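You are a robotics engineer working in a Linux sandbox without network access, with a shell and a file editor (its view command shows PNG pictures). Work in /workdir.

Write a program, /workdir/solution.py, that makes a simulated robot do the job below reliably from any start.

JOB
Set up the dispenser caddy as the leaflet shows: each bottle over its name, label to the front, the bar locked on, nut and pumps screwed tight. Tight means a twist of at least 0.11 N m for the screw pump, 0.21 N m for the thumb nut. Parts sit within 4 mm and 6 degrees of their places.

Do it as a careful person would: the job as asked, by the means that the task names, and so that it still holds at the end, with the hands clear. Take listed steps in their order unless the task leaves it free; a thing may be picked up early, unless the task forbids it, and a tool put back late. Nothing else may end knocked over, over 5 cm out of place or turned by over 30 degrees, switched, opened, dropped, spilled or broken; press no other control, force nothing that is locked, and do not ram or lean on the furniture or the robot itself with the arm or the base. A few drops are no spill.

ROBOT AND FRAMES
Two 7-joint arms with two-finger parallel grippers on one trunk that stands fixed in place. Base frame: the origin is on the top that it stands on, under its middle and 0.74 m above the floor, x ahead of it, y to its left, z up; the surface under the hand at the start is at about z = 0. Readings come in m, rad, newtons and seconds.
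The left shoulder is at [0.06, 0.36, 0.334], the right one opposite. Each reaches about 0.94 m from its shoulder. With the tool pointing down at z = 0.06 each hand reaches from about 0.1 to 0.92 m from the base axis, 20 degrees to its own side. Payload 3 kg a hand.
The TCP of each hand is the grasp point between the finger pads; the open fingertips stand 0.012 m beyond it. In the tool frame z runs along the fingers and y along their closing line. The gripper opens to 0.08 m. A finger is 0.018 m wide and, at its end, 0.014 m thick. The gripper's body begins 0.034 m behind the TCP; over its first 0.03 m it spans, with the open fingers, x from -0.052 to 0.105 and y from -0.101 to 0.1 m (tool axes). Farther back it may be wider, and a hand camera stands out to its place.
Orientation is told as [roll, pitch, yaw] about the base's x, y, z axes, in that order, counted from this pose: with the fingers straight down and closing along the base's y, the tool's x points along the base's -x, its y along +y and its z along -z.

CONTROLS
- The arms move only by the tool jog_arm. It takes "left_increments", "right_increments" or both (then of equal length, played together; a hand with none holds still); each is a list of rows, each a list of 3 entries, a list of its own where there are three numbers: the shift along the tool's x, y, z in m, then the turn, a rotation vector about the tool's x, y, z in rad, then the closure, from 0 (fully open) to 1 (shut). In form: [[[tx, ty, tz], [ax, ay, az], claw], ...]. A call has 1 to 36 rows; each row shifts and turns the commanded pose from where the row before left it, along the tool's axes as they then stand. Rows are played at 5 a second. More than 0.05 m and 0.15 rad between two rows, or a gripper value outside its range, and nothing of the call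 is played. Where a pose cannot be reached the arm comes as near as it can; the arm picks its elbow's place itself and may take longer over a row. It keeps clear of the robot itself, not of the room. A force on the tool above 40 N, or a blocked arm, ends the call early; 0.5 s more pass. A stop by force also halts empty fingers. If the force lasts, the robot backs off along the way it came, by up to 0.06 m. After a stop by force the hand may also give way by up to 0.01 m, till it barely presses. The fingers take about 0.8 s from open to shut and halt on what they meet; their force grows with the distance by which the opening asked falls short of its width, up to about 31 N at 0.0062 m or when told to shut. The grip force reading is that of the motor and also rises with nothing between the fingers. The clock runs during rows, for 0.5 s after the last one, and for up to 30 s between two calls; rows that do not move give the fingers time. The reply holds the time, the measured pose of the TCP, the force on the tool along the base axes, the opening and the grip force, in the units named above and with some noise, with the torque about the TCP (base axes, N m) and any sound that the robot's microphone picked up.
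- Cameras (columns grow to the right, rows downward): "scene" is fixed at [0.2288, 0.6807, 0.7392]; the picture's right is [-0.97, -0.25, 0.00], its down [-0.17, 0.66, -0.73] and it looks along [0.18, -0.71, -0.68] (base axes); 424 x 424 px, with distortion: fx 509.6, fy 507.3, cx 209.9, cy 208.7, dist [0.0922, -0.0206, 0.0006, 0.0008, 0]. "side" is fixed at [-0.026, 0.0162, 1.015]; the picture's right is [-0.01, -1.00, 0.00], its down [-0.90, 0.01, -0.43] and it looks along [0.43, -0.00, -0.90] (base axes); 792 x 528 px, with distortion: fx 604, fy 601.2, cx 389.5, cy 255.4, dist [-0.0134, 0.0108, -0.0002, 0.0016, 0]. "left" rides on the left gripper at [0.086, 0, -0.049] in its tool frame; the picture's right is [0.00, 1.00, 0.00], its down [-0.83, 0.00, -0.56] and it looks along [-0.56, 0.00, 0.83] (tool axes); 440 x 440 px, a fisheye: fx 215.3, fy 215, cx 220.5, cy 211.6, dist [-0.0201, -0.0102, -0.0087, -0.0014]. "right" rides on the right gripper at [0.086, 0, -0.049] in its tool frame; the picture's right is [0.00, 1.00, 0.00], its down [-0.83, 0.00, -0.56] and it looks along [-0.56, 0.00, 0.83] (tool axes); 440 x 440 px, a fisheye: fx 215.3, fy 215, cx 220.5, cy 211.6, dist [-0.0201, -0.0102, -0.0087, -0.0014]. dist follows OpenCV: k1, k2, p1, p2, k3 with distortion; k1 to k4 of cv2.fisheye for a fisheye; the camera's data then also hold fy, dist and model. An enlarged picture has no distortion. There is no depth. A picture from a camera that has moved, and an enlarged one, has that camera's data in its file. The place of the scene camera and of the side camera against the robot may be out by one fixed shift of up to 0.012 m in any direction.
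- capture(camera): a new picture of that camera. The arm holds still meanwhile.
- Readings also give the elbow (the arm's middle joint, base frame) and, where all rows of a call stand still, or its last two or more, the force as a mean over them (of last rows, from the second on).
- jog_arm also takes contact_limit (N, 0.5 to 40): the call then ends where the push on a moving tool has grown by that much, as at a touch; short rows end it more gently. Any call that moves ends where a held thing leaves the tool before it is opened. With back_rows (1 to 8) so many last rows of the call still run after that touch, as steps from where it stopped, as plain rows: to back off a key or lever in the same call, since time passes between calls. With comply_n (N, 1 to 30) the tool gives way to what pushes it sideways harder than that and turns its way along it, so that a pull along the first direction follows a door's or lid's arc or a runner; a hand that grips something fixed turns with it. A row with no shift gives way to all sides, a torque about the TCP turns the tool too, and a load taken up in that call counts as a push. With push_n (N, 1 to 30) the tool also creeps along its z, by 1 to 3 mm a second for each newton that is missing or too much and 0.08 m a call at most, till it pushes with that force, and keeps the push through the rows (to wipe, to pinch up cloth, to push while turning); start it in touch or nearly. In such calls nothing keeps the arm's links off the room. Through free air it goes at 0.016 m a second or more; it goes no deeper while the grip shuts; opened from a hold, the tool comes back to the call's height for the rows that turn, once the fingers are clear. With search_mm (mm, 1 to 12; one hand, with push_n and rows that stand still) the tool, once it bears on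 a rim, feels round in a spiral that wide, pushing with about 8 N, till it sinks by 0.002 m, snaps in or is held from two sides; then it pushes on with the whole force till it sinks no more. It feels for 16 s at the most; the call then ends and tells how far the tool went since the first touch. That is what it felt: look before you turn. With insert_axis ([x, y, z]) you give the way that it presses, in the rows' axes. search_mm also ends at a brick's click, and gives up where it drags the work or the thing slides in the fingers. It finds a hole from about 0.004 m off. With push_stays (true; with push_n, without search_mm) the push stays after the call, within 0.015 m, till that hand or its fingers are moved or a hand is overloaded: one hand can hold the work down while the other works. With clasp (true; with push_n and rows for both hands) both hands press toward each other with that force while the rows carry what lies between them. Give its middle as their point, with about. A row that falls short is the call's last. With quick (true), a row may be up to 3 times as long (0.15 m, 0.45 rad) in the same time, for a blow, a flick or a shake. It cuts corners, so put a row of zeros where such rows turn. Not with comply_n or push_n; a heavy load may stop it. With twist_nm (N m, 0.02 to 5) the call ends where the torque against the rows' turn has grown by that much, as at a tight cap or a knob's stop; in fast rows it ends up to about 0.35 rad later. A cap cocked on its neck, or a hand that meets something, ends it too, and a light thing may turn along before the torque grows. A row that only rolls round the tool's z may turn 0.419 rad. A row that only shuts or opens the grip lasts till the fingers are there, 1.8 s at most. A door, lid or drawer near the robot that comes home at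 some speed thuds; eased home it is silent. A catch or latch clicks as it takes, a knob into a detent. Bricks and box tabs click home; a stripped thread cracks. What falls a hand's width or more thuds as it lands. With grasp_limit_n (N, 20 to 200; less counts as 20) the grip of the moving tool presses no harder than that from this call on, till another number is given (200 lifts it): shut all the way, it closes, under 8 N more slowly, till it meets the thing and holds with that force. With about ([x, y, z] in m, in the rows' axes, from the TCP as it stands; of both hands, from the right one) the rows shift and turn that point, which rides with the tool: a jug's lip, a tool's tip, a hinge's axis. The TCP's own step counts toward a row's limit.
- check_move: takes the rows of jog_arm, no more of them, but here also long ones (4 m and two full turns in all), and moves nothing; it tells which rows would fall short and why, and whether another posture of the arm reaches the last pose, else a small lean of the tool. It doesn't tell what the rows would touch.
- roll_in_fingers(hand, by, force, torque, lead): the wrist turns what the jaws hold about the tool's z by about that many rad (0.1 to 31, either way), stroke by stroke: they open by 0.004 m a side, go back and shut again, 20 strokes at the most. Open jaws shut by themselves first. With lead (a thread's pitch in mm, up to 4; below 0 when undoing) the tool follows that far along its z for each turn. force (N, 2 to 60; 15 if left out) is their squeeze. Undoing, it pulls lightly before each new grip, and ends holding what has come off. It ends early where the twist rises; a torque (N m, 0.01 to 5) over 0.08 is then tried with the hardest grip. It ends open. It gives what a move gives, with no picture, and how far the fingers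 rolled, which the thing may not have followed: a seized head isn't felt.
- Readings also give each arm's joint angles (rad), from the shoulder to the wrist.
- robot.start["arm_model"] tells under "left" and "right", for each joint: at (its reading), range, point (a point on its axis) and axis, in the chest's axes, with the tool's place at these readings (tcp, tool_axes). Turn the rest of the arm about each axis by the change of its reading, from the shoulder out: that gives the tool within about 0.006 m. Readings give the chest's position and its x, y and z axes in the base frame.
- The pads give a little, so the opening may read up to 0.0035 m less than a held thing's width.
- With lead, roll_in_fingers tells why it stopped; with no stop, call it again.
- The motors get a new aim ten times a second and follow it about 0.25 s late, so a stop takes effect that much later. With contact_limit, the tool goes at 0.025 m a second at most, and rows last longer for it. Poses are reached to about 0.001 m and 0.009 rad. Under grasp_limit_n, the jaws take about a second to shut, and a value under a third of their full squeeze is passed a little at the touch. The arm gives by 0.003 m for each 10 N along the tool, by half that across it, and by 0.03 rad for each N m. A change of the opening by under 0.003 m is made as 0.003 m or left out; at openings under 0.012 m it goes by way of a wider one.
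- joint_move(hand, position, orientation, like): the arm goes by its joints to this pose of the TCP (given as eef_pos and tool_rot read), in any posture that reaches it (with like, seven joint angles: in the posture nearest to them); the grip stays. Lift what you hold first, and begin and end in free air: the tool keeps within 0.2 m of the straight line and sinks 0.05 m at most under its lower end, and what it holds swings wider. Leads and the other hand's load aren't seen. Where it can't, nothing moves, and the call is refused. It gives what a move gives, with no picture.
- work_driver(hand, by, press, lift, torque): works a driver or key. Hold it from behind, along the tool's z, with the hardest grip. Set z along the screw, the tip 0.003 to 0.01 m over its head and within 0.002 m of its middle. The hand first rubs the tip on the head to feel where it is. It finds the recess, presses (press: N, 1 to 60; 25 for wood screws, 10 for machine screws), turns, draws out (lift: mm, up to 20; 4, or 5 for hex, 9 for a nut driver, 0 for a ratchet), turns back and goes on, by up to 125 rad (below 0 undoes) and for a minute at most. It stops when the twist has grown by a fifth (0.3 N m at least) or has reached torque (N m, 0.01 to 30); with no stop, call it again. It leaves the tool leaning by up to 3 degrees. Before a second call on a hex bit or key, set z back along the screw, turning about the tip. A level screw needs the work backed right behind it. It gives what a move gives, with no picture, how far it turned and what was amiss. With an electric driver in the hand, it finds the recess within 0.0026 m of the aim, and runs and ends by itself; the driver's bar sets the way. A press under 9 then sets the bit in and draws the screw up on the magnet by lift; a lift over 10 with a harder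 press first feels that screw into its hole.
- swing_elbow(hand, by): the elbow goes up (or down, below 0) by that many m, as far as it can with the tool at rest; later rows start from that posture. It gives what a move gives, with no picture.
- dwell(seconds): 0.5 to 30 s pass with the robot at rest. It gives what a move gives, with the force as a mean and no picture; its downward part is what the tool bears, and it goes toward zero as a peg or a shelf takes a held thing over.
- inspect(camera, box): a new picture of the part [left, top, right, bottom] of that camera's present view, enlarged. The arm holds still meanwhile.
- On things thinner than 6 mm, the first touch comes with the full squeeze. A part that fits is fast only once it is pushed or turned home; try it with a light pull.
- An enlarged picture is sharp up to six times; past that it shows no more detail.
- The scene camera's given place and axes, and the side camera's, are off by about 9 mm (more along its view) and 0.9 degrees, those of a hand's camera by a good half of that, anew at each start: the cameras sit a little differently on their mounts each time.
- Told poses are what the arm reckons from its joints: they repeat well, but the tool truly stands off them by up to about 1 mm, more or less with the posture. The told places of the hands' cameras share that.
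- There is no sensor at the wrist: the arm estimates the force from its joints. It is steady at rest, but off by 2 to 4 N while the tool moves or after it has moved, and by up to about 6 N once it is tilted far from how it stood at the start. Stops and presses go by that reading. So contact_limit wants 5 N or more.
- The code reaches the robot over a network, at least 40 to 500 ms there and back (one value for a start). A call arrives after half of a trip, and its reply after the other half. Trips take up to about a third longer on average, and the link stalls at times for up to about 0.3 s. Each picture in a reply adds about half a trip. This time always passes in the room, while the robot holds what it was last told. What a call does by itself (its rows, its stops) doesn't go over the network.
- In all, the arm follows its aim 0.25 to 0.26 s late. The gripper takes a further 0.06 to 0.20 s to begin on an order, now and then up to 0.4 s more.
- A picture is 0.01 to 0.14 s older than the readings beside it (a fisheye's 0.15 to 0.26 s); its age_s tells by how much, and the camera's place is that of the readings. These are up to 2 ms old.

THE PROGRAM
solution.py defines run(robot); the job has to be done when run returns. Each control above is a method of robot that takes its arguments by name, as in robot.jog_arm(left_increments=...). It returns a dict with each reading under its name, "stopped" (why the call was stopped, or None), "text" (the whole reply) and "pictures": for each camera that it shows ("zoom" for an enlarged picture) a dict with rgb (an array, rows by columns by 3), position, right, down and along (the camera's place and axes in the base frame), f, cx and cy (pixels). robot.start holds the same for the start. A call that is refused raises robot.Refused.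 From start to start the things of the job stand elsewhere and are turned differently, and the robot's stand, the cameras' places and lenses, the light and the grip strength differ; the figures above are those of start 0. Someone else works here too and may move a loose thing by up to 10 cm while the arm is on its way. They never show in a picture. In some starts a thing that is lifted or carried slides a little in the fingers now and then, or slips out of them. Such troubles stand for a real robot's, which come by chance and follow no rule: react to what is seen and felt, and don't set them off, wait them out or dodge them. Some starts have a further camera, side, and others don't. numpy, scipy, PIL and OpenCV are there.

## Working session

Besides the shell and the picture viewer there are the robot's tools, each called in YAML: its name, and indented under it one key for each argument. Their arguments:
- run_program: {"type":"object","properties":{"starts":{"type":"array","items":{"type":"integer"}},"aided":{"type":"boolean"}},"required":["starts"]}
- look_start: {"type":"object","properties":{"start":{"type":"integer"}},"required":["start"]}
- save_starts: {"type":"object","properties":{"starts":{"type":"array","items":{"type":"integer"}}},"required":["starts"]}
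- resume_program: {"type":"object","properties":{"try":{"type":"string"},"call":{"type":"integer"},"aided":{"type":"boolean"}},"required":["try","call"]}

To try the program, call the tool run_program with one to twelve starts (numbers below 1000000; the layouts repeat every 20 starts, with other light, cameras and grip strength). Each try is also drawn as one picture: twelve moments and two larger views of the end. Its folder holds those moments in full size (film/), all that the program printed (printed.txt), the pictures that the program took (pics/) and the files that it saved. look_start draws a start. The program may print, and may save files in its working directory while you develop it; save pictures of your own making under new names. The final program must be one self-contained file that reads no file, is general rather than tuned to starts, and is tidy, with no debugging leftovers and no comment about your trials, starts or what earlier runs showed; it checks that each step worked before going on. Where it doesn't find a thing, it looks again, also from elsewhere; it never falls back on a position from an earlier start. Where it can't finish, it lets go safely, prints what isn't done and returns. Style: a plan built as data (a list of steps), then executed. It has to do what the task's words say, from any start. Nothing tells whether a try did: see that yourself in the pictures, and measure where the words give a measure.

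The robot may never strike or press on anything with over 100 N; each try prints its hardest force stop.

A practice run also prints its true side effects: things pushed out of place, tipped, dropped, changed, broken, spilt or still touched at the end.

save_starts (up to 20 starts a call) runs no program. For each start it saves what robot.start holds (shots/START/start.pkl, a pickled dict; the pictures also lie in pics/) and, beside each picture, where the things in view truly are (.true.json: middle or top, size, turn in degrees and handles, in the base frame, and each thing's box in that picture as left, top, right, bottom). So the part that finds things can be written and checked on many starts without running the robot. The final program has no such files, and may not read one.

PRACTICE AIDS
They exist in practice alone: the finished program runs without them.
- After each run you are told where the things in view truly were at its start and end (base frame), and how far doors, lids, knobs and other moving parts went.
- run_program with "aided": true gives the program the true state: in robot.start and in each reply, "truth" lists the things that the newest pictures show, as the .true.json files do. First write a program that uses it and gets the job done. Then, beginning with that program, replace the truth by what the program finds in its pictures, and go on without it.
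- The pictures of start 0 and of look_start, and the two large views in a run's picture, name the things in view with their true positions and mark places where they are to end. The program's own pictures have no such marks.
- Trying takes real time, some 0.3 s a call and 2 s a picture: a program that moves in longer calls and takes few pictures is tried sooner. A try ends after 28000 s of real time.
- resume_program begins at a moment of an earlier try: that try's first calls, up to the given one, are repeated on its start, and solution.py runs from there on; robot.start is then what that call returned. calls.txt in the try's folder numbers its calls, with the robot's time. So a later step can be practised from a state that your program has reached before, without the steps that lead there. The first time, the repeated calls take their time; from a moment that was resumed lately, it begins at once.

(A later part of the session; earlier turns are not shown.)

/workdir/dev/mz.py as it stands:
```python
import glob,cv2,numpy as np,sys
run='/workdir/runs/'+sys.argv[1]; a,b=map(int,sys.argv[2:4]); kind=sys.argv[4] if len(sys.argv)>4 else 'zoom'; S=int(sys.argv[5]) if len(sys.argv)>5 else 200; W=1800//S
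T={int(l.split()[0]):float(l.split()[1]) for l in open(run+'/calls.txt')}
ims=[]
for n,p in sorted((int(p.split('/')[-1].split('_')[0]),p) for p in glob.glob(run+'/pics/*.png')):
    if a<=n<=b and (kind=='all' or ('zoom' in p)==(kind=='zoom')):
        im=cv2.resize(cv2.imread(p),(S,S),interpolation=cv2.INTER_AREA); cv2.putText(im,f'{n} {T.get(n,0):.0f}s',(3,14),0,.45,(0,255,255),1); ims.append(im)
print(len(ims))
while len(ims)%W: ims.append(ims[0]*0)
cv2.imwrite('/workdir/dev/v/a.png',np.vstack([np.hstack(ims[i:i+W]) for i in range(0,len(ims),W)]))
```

View /workdir/runs/061_start223/film.png

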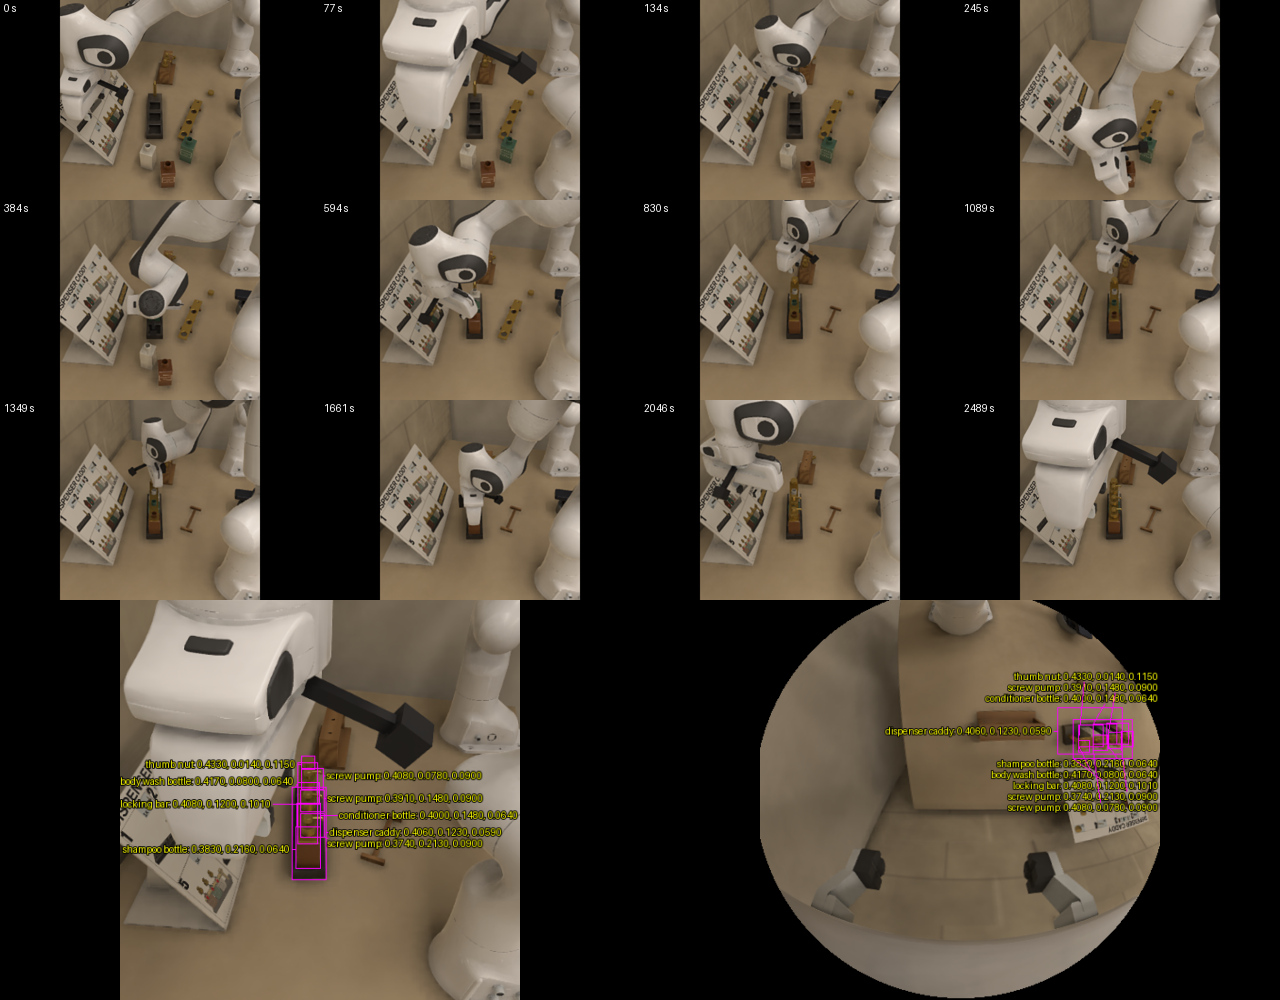

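```bash
cd /workdir; sed -n '/def approach/,/def set_down/p' src/g_job.py; grep -n "def swivelled" -A28 src/*.py; awk '$2>1560 && $2<2100 && $4=="inspect"{printf "%s@%s ", $1, $2}' runs/061_start223/calls.txt; echo; awk '$2>1900 && $4=="inspect"{printf "%s@%s ", $1, $2}' runs/061_start214/calls.txt
```

```text
    def approach(self, arm, part, grasp):
        """Go to where the hand stands ready to take a part; returns its view from there."""
        arm.grip(part.opening(grasp))
        self.travel(arm, backed(part.pose @ grasp))
        return arm.look(part.corners)

    def take_aim(self, arm, place, anchor_in_view, slack=0.0):
        """See how the held part sits in the fingers and where its place is; returns whether the part is made out."""
        part, plays = arm.held, []
        view = arm.look(np.vstack([part.corners, apply(place.pose, part.spot)]))
        for shift, pitch, roll in SLIDES:
            plays.append(freedom((shift, min(shift, 0.0015), shift), (0.007, pitch, 0.007), arm.pose[:3, :3]))
            if part.grip(arm.grasp).round:
                plays[-1][3:, 5] = roll * part.pose[:3, 2]
        try:
            self.refit(part, view, plays, slack, 0.04)
        except Trouble:
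            return False
        if part in self.pumps and place in part.goals:
            part.pose = swivelled(part, view.detail, self.scene.without(part), ROLLS)
        arm.grasp = inverse(part.pose) @ arm.pose
        if place.anchor and anchor_in_view:
            self.refit(place.anchor, view, [0.3 * RESTING, RESTING], slack)
        return True

    def set_down(self, arm, place):
src/c_vision.py:266:def swivelled(thing, view, scene, turns):
src/c_vision.py-267-    """A thing's pose after the one of some turns about its z that puts the most of its outline on edges."""
src/c_vision.py-268-    def votes(turn):
src/c_vision.py-269-        hits, outline = edge_hits(view, Thing(thing.shape, thing.pose @ spin(turn * Z)), scene)
src/c_vision.py-270-        return np.sum(hits[outline] - 0.35) - 18 * abs(turn)
src/c_vision.py-271-
src/c_vision.py-272-    return thing.pose @ spin(max(turns, key=votes) * Z)
src/c_vision.py-273-
src/c_vision.py-274-
src/c_vision.py-275-def scan_edges(thing, views, scene, freedom):
src/c_vision.py-276-    """Move a thing within its freedom to where the most of its outline lies near edges."""
src/c_vision.py-277-    scans, reach = [], 40
src/c_vision.py-278-    for view in views:
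src/c_vision.py-279-        pixels, normals, outline, jacobian = visible_edges(view, thing, scene)
src/c_vision.py-280-        chosen = np.flatnonzero(outline)[::1 + outline.sum() // 150]
src/c_vision.py-281-        if len(chosen) > 2:
src/c_vision.py-282-            edges = clarity(edges_across(view, pixels[chosen], normals[chosen], reach)[1])
src/c_vision.py-283-            scans.append((edges.astype(np.float32), jacobian[chosen] @ freedom))
src/c_vision.py-284-    random, best = np.random.default_rng(0), np.zeros((1, 6))
src/c_vision.py-285-    for scale in (0.7, 0.4, 0.25, 0.15, 0.08) if scans else ():
src/c_vision.py-286-        trials = np.vstack([best, best[random.integers(len(best), size=500)] + scale * random.normal(size=(500, 6))])
src/c_vision.py-287-        trials, hits = trials * freedom.any(0), []
src/c_vision.py-288-        for edges, jacobian in scans:
src/c_vision.py-289-            spread = 1.2 + 0.5 * scale * np.median(np.linalg.norm(jacobian, axis=1))
src/c_vision.py-290-            nearness = np.exp(-0.5 * (np.arange(-int(3 * spread), int(3 * spread) + 1) / spread) ** 2)
src/c_vision.py-291-            near = np.minimum(cv2.filter2D(edges, -1, nearness[None], borderType=cv2.BORDER_CONSTANT), 1)
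src/c_vision.py-292-            near[:, [0, -1]] = 0
src/c_vision.py-293-            columns = np.clip(2 * (trials @ jacobian.T + reach) + 0.5, 0, 4 * reach).astype(int)
src/c_vision.py-294-            hits.append(near[np.arange(len(near)), columns])
829@1569.0 841@1596.0 850@1610.2 862@1637.0 871@1651.1 883@1677.9 892@1692.1 904@1718.7 913@1728.7 924@1750.6 931@1762.8 937@1770.8 946@1788.3 958@1810.8 962@1819.0 976@1843.4 981@1851.6 989@1863.3 1001@1892.2 1009@1904.9 1021@1932.4 1029@1944.7 1041@1971.8 1049@1984.4 1061@2011.5 1069@2020.1 1080@2041.3 1088@2056.9 1093@2063.2 1104@2096.7 
1000@1914.5 1009@1928.5 1021@1955.9 1030@1970.0 1042@1997.5 1051@2007.3 1063@2029.8 1073@2049.8 1078@2059.3 1088@2094.5 1110@2137.5 1115@2145.4 1126@2161.4 1141@2186.0 1145@2194.4 1160@2223.2 1165@2230.3 1173@2242.5 1185@2269.2 1194@2283.9 1206@2310.2 1215@2325.4 1227@2351.9 1236@2366.7 1247@2391.1 1256@2405.9 1268@2428.5 1275@2440.4 1280@2448.0 
```

```bash
cd /workdir; sed -n '/^class Arm/,$p' src/e_arm.py | sed -n '60,300p'
```

```text
    def strain(self, pose):
        """How awkward a pose is for this arm; infinite where it is out of reach."""
        wrist, twist, lean = self.joints(pose)[0], abs(self.twist(pose)), HALF - tilt_of(pose)
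        span, apart = (np.linalg.norm(wrist - self.shoulder * (1, sign, 1)) for sign in (1, -1))
        if twist > 2.6 or lean > 1.09 or not 0.18 < span < 0.715:
            return np.inf
        excess = (twist - 1.9) / 0.6, (0.31 - span) / 0.06, (span - 0.6) / 0.08, (0.48 - apart) / 0.12
        return sum(max(value, 0) ** 2 for value in excess) + 2 * lean ** 2 + 0.5 * span

    def body(self):
        elbow = self.reading('elbow')
        wrist = self.joints(self.pose, elbow)[0]
        return [hand_at(self.pose, self.opening), limb(self.shoulder, elbow, 0.085), limb(elbow, wrist, 0.075)]

    def perch(self, pose, height, room, opening, load):
        """A pose at a height, with room all round, that is a straight line away; or None."""
        needed = min(0.003, room.clearance(self, [pose], opening) - 0.002)
        for aside in SIDESTEPS:
            top = shifted(pose, max(height - pose[2, 3], 0) * Z + aside)
            line = between(pose, top, 0.02, 1)[::-1]
            if (room.clearance(self, [top], opening, load) > ROOMY
                    and room.clearance(self, line, opening, load if aside.any() else None, needed) > needed
                    and all(self.posture(pose) is not None for pose in line[::3]
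                            if pose is line[0] or separation(pose, self.pose)[0] > 0.04)):
                return top
        return None

    def route(self, start, goal, room, opening, load=None):
        """The lowest clear way, or None: straight to a first pose, by the joints to the last but one, straight on."""
        for height in (0, 0.08, 0.13, 0.17) * room.complete + (0.21, 0.26, 0.31, 0.37, 0.44):
            last = self.perch(goal, height, room, opening, load)
            first = last is not None and self.perch(start, height, room, opening, load)
            if not np.ndim(first):
                continue
            midway = self.linkage.forward((self.posture(first) + self.posture(last)) / 2)[0]
            outward = 0.08 * compass(heading(midway[:3, 3] - self.shoulder))
            for detour in ([], [shifted(midway, outward)], [shifted(midway, -outward)]):
                postures = [self.posture(pose) for pose in [first, *detour, last]]
                poses = (self.linkage.forward(posture)[0] for a, b in zip(postures, postures[1:])
                         for posture in np.linspace(a, b, int(np.abs(b - a) @ LEVERS / 0.03) + 2))
                if all(map(np.ndim, postures)) and room.clearance(self, poses, opening, load, ROOMY) > ROOMY:
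                    return [first, *detour, last, goal]
        return None

    def travel(self, route):
        self.go(route[:1])
        posture = self.posture(route[0])
        if np.abs(self.reading('joint angles') - posture).max() > 0.25:
            self.swing(route[0], posture)
        for stop in route[1:-1]:
            last, posture = posture, self.posture(stop)
            for halt in np.linspace(last, posture, int(np.abs(posture - last)[:6].max() / 0.7) + 2)[1:-1]:
                self.swing(self.linkage.forward(halt)[0], halt)
            self.swing(stop, posture)
        self.go(route[-1:])

    def swing(self, pose, posture):
        """Go to a pose by the joints or, where the robot will not, by rows along the same way."""
        orientation = Rotation.from_matrix(pose[:3, :3] @ DOWN).as_euler('xyz')
        try:
            stopped = self.rig.call('joint_move', hand=self.side, position=pose[:3, 3].tolist(),
                                    orientation=orientation.tolist(), like=posture.tolist())['stopped']
        except Trouble:
            way = np.linspace(self.reading('joint angles'), posture, 8)[1:-1]
            stopped = self.move([self.linkage.forward(halt)[0] for halt in way] + [pose], STEADY)
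        self.follow_load()
        if stopped:
            raise Trouble(f'the {self.side} arm was stopped: {stopped}')

    def rows(self, poses):
        steps = [inverse(a) @ b for a, b in zip([self.pose] + poses, poses)]
        rows = [[step[:3, 3].round(6).tolist(), rotation_vector(step[:3, :3]).round(6).tolist(), self.closure]
                for step in steps]
        return {f'{self.side}_increments': rows}

    def reaches(self, *poses):
        verdicts = (self.rig.call('check_move', **self.rows([pose]))['text'] for pose in poses)
        return (all(self.posture(pose) is not None for pose in poses)
                and all('every row is in reach' in text or 'another posture' in text for text in verdicts))

    def move(self, path, pace, **limits):
        """Follow a path; returns why the robot stopped on the way, or None."""
        setbacks = 0
        while path:
            poses = along_path([self.pose] + path, *pace)
            now, path = poses[:36], poses[36:]
            stopped = self.rig.call('jog_arm', **self.rows(now), **limits)['stopped']
            self.follow_load()
            if stopped:
                return stopped
            misses = [np.dot(separation(self.pose, pose), (1, 0.15)) for pose in now]
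            if misses[-1] > 0.012:
                setbacks, path = setbacks + 1, now[np.argmin(misses):] + path
                if setbacks > 3:
                    raise Trouble(f'the {self.side} arm cannot get there')
        return None

    def go(self, path, pace=STEADY, **limits):
        if len(path) == 1 and np.dot(separation(self.pose, path[0]), (1, 0.1)) < 0.002:
            return
        stopped = self.move(path, pace, **limits)
        if stopped:
            raise Trouble(f'the {self.side} arm was stopped: {stopped}')

    def trim(self, pose):
        """Take up what the last move has left over."""
        for _ in range(2):
            if np.dot(separation(self.pose, pose), (1, 0.08)) > 0.0006:
                self.go([pose, pose], SLOW)

    def follow_load(self):
        if self.held:
            item, item.pose = self.held, self.pose @ inverse(self.grasp)
            if abs(self.opening - self.held_width) > 0.006 or self.opening < 0.0007:
                self.held = item.pose = None
                raise Trouble(f'the {item.name} has slipped')

    def grip(self, opening, force=HARDEST):
        self.closure = float(1 - opening / FULL_OPENING)
        self.rig.call('jog_arm', **self.rows([self.pose]), grasp_limit_n=force)
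        self.rig.call('dwell', seconds=0.6)

    def open(self):
        if self.closure and not self.held:
            self.grip(FULL_OPENING)

    def take(self, part, grasp, force=HARDEST):
        """Go in to a part from where the hand stands ready, and shut the fingers on it."""
        hand = part.pose @ grasp
        if not self.move([backed(hand, STANDOFF - 0.005), backed(hand, 0.01), hand], SLOW, contact_limit=12):
            self.trim(hand)
        if separation(self.pose, hand)[0] > 0.003:
            raise Trouble(f'the fingers met something on their way to the {part.name}')
        self.grip(0, force)
        if abs(self.opening - part.width(grasp)) > 0.004:
            raise Trouble(f'the fingers did not close on the {part.name}')
        self.held, self.grasp, self.held_width = part, inverse(part.pose) @ self.pose, self.opening

    def feel_in(self):
        """Press the held part down and feel round until it sinks."""
        self.rig.call('jog_arm', **self.rows([self.pose] * 2), push_n=10, search_mm=4, insert_axis=self.down)
        self.follow_load()

    def turn(self, sweep, pitch, pace, **limits):
        """Turn what the fingers hold along its thread, pressing lightly; returns why the robot stopped, or None."""
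        start = self.pose @ frame(0.0008 * Z)
        helix = [start @ standing(angle * pitch / TURN * Z, angle) for angle in np.linspace(0, sweep, 3)]
        return self.move(helix, pace, **limits)

    def draw(self, hand, shift):
        """Go in from where the hand stands ready, press the fingertips on what is there and draw it along."""
        if not self.move([backed(hand, 0.008)], SLOW, contact_limit=10):
            self.move([backed(hand, -0.006)], GENTLE, contact_limit=7)
        self.move([backed(self.pose, -0.002)], GENTLE)
        self.go([shifted(self.pose, shift)], SLOW, push_n=8, insert_axis=self.down)
        self.go([backed(self.pose)], SLOW)

    def let_go(self):
        room, self.held = self.held.grip(self.grasp).room if self.held else FINGER_ROOM, None
        if self.closure == 1:
            self.grip(min(self.opening + room, FULL_OPENING))
        clear = backed(self.pose)
        if self.move([clear], SLOW, contact_limit=12):
            self.pull_free()
            self.go([clear], SLOW, contact_limit=12)

    def pull_free(self):
        """Get a finger out of the ribs of a part by a light, steady pull."""
        for lift in (0.014, 0.006, 0.005, 0.005, 0.005):
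            self.go([backed(self.pose, lift)], SLOW)
            self.rig.call('dwell', seconds=15)
            if self.reading('contact_force')[2] > -7:
                return
        raise Trouble(f'a finger of the {self.side} hand is caught')

    def abandon(self):
        """Lower what is in the fingers onto whatever is under it, and let go."""
        if self.closure == 1:
            self.held = None
            self.move([shifted(self.pose, -self.pose[2, 3] * Z)], SLOW, contact_limit=7)
            self.let_go()

    def look(self, points=None):
        """A view of the hand's camera, with the part around some points enlarged."""
        self.rig.call('dwell', seconds=0.6)
        self.follow_load()
        picture = self.rig.call('capture', camera=self.side)['pictures'][self.side]
        view = View(picture, self.camera, [thing for arm in self.rig.arms.values() for thing in arm.body()])
        if points is not None:
            pixels = np.clip(view.project(points), 0, view.size)
            half = int(np.clip(np.ptp(pixels, axis=0).max() / 2 + 12, 37, 150))
            centre = np.clip((pixels.min(0) + pixels.max(0)) / 2, half, view.size - half).astype(int)
            zoom = self.rig.call('inspect', camera=self.side, box=np.r_[centre - half, centre + half].tolist())
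            view.detail = View(zoom['pictures']['zoom'], self.camera, view.screens)
        return view
```

```bash
cd /workdir/dev; python3 mz.py 061_start223 920 1010 zoom 360; cp v/a.png v/b.png; python3 mz.py 061_start214 1070 1215 zoom 360
```

```text
10
14
```

View /workdir/dev/v/b.png

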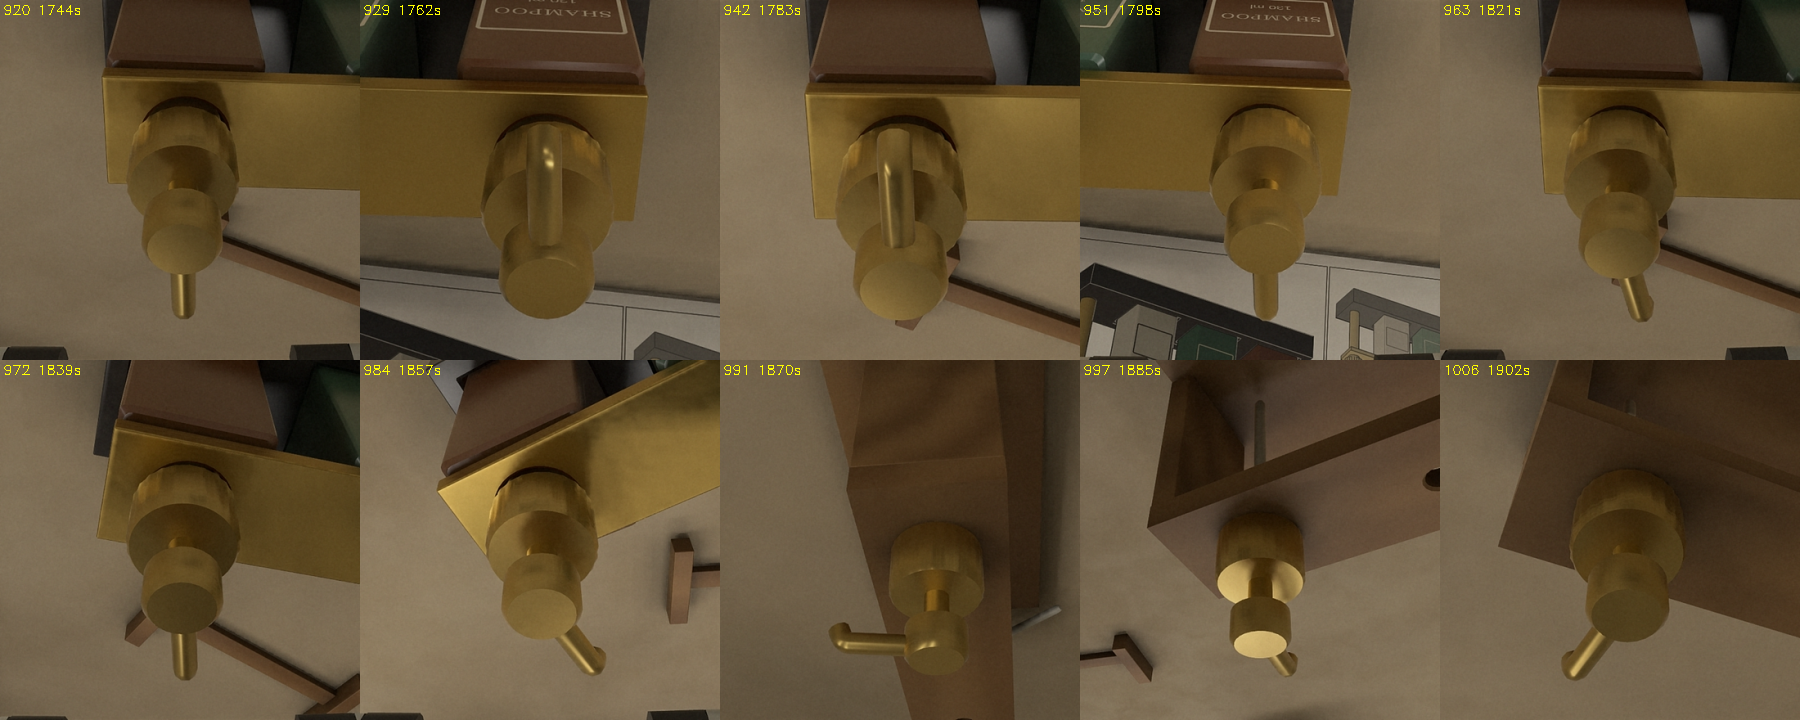

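View /workdir/dev/v/a.png

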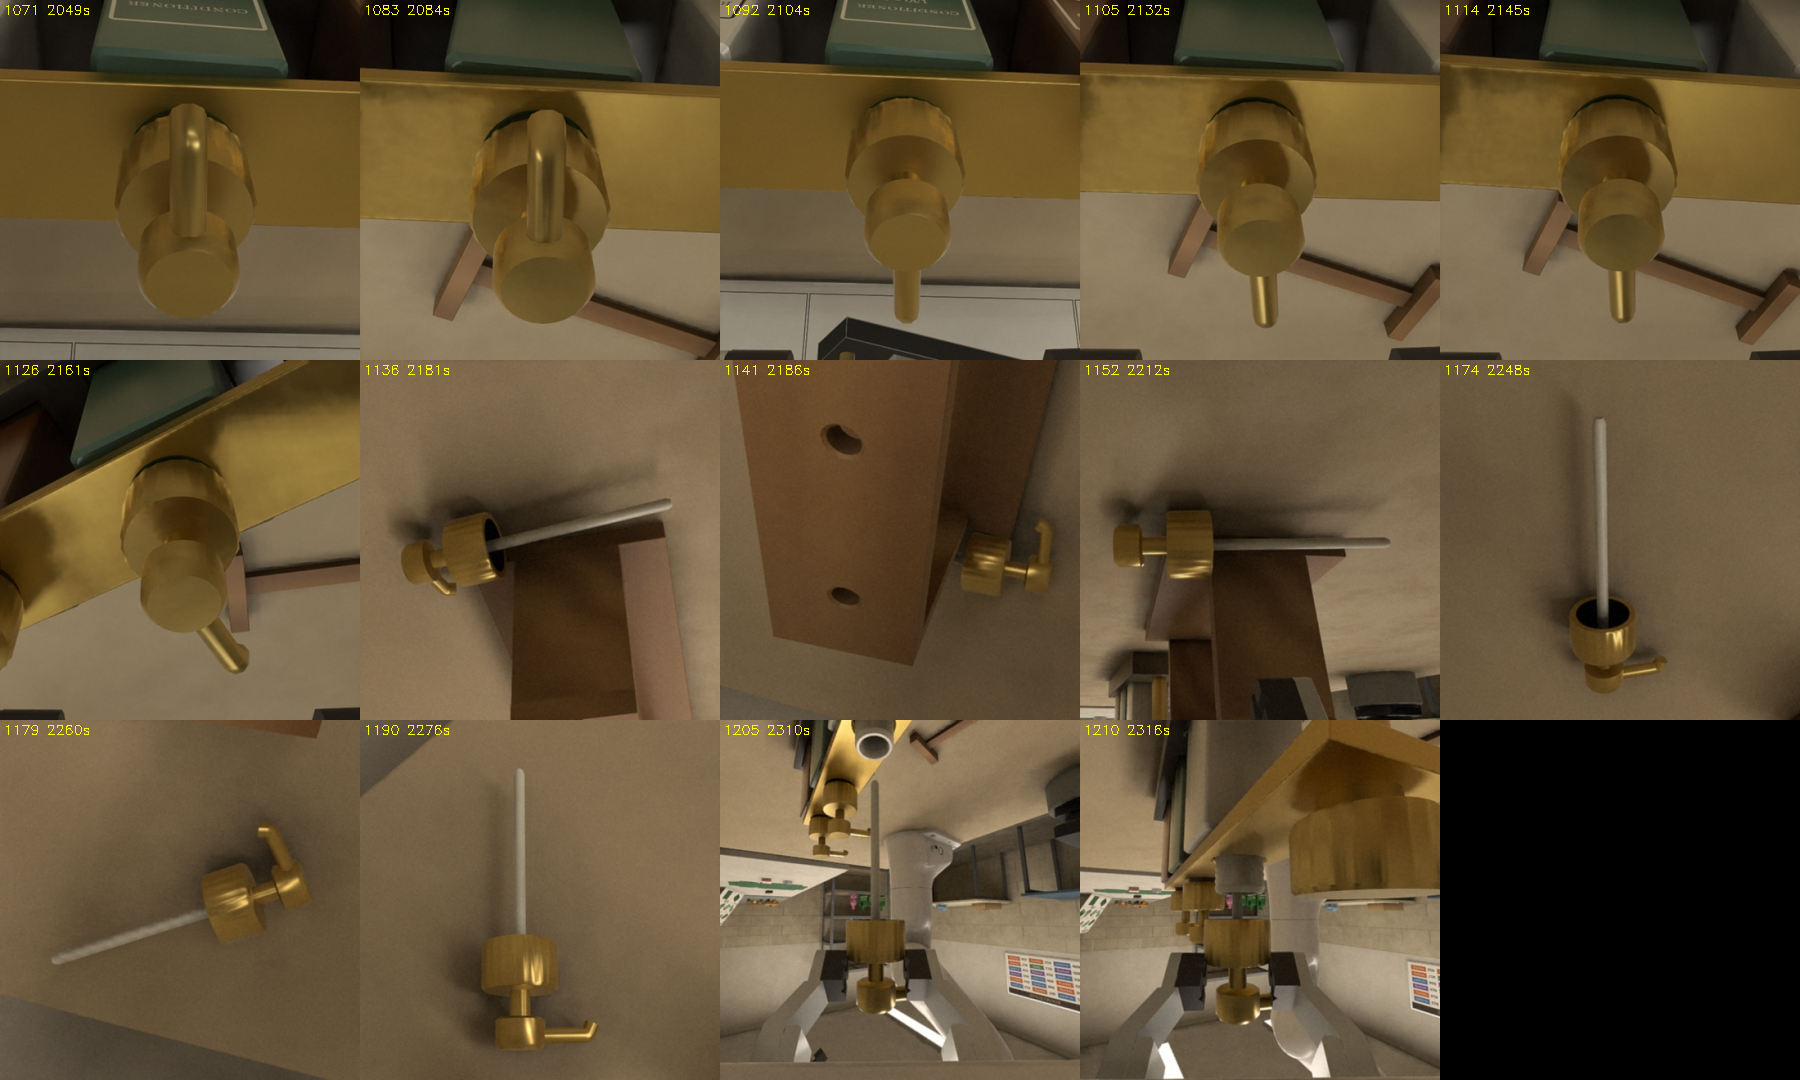

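```bash
cd /workdir/dev; python3 mz.py 061_start223 1000 1125 zoom 360; grep -n "def make_pump" -B3 -A40 ../src/b_models.py; grep -n "def pump_shape" -A25 ../src/b_models.py; cat t17.py
```

```text
13
196-                grips=[Grip(z * Z, 0.03, 12) for z in (0.0145, 0.0075)])
197-
198-
199:def make_pump():
200-    shape = pump_shape()
201-    grips = [Grip(z * Z, 0.0295 if z > 0 else TUBE_WIDTH, 12) for z in (0.016, 0.01, -0.03, -0.05, -0.068)]
202-    return Item(shape, name='pump', rests=[lying(shape, roll) for roll in (-PUMP_ROLL, PUMP_ROLL)],
203-                twins=[spin(a * Z) for a in angles(8)[1:]], grips=grips,
204-                pinch=Pinch(0.0205 * Z, 0.041, 2, backs=(0.0163,)))
205-
206-
49:def pump_shape():
50-    """Its z = 0 is the underside of the collar."""
51-    head = lathe([(0.0088, 0.0293), (0.0094, 0.0303), (0.0094, 0.0394), (0.0083, 0.041)], 'brass')
52-    tube = lathe([(0.0012, -TUBE), (TUBE_WIDTH / 2, 0.004 - TUBE), (TUBE_WIDTH / 2, 0)], 'white', sides=12)
53-    bend = (0.008, 0.0357, 0), (0.0247, 0.0357, 0), (0.0271, 0.0349, 0.63), (0.0291, 0.031, 1.26)
54-    spout = [apply(frame((0, -y, z), rotation((QUARTER + slant) * X)), ring(0.003, 0, sides=12))
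55-             for y, z, slant in bend]
56-    return Shape([rod(0.0146, 0, 0.0183, 'brass'), rod(0.004, 0.0183, 0.0293, 'brass', sides=12), head,
57-                  Solid(np.vstack(spout[:2]), 'brass'), Solid(np.vstack(spout[1:]), 'brass'), tube], spacing=0.003)
58-
59-
60-def stand_shape():
61-    walls = [box(xs, 0.024, (0.01, 0.086), 'wood') for xs in ((-0.095, -0.086), (0.086, 0.095))]
62-    return Shape([box(0.095, 0.045, (0, 0.01), 'wood'), box(0.095, 0.024, (0.086, STAND_TOP), 'wood')] + walls,
63-                 [(ring(0.004, STAND_TOP, x, 12), Z) for x in STAND_HOLES])
64-
65-
66-def rest_shape():
67-    ends = [box(xs, 0.026, (0, 0.012), 'wood') for xs in ((-0.0745, -0.0665), (0.0665, 0.0745))]
68-    return Shape([box(0.0665, 0.004, (0, 0.012), 'wood')] + ends)
69-
70-
71-def leaflet_shape():
72-    outline = ((-0.096, 0), (0.089, 0.265), (0.096, 0))
73-    return Shape([Solid([(x, y, z) for x in (-0.21, 0.21) for y, z in outline], 'print')], spacing=0.01)
74-
"""t17.py KIND RUN... : take_aim on the recorded views of held parts at their goals, from perturbed priors"""
import sys; sys.path.insert(0,'/workdir/dev')
import bench,t6
from bench import *
kind=sys.argv[1]; g=vars(t6); rng=np.random.default_rng(0)
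for run in sys.argv[2:]:
    run='/workdir/runs/'+run; L=open(run+'/log.txt').read().split('\n'); calls=[]; cur=[]
    for l in L:
        if 'PICK' in l: cur=None
        elif f'refit {kind} s' in l:
            if cur is None: cur=[]
            else: cur.append(int(l[1:5]))
        elif f'SET {kind}' in l and 'on caddy' in l and cur: calls+=cur[:3]; cur=[]
    if not calls: continue
    V,M=views_of(run,0,max(calls)+2); mounts(run,M)
    for v in V[:6]: v.materials
    P=harness.Replay(run+'/calls.pkl',0); out=[]
    for c in calls[:9]:
        v=max((v for v in V if v.i<=c),key=lambda v:v.i); job=Job(P); job.scene.left,job.scene.right,job.scene.back=.7,-.6,.73; pumps=list(job.pumps)
        if not v.truth: continue
        for it in true_items([dict(t,tilt=0) for t in v.truth if t['tilt']<3]):
            tgt=pumps.pop(0) if it.name=='pump' else next(i for i in job.items if i.name==it.name or (it.name=='stand' and i is job.stand)); tgt.pose=it.pose
        near=[i for i in job.items if i.pose is not None and i.name==kind and np.linalg.norm(apply(i.pose,i.spot)-v.hand[:3,3])<.02]
        if not near: continue
        part=near[0]; true=part.pose; part.goals=part.goals or list(job.necks.values())
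        arm=job.rig.arms[v.side]; arm.look=lambda *a:v; job.rig.readings[v.side+'_eef_pos']=v.hand[:3,3]; job.rig.readings[v.side+'_tool_rot']=Rotation.from_matrix(v.hand[:3,:3]@DOWN).as_euler('xyz')
        res=[]
        for roll,slide in ((0,0),(.22,0),(-.22,0),(0,.004)) if kind=='pump' else ((0,0),(0,.001),(0,.004),(0,-.004)):
            part.pose=shifted(true@spin(roll*Z),slide*unit(v.hand[:3,0]+v.hand[:3,2]*rng.normal())); arm.held,arm.grasp=part,inverse(part.pose)@v.hand
            try:
                job.take_aim(arm,part.goals[0],False); st=step_between(true,part.pose,apply(true,part.spot))
                res.append('%.0f/%.1f'%(np.degrees(st[5]),np.linalg.norm(st[:3])*1e3) if kind=='pump' else '%.1f/%.0f'%(np.linalg.norm(st[:3])*1e3,np.degrees(np.hypot(*st[3:5]))))
            except Trouble: res.append('T')
        out.append(f'{c}:'+','.join(res))
    print(run[-11:],' '.join(out),flush=True)
```

View /workdir/dev/v/a.png

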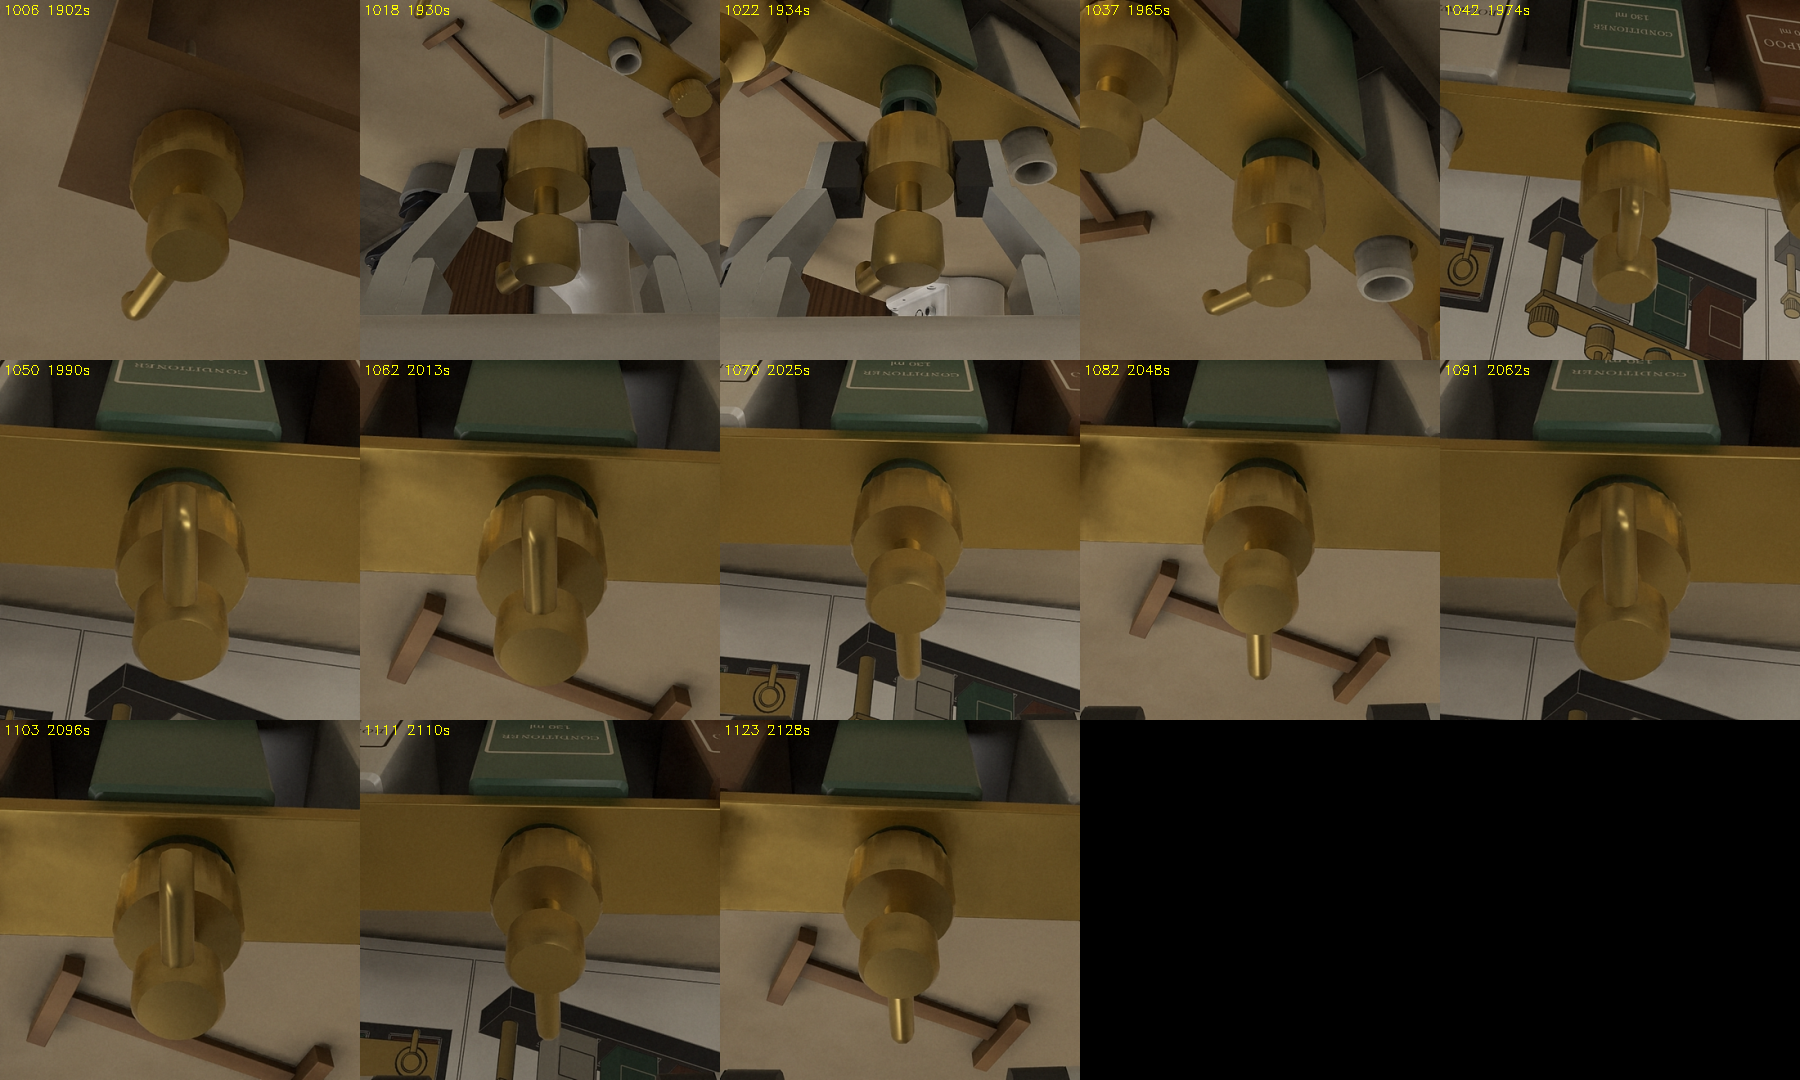

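```bash
cd /workdir/dev; python3 mz.py 061_start223 1120 1400 zoom 300
```

```text
27
```

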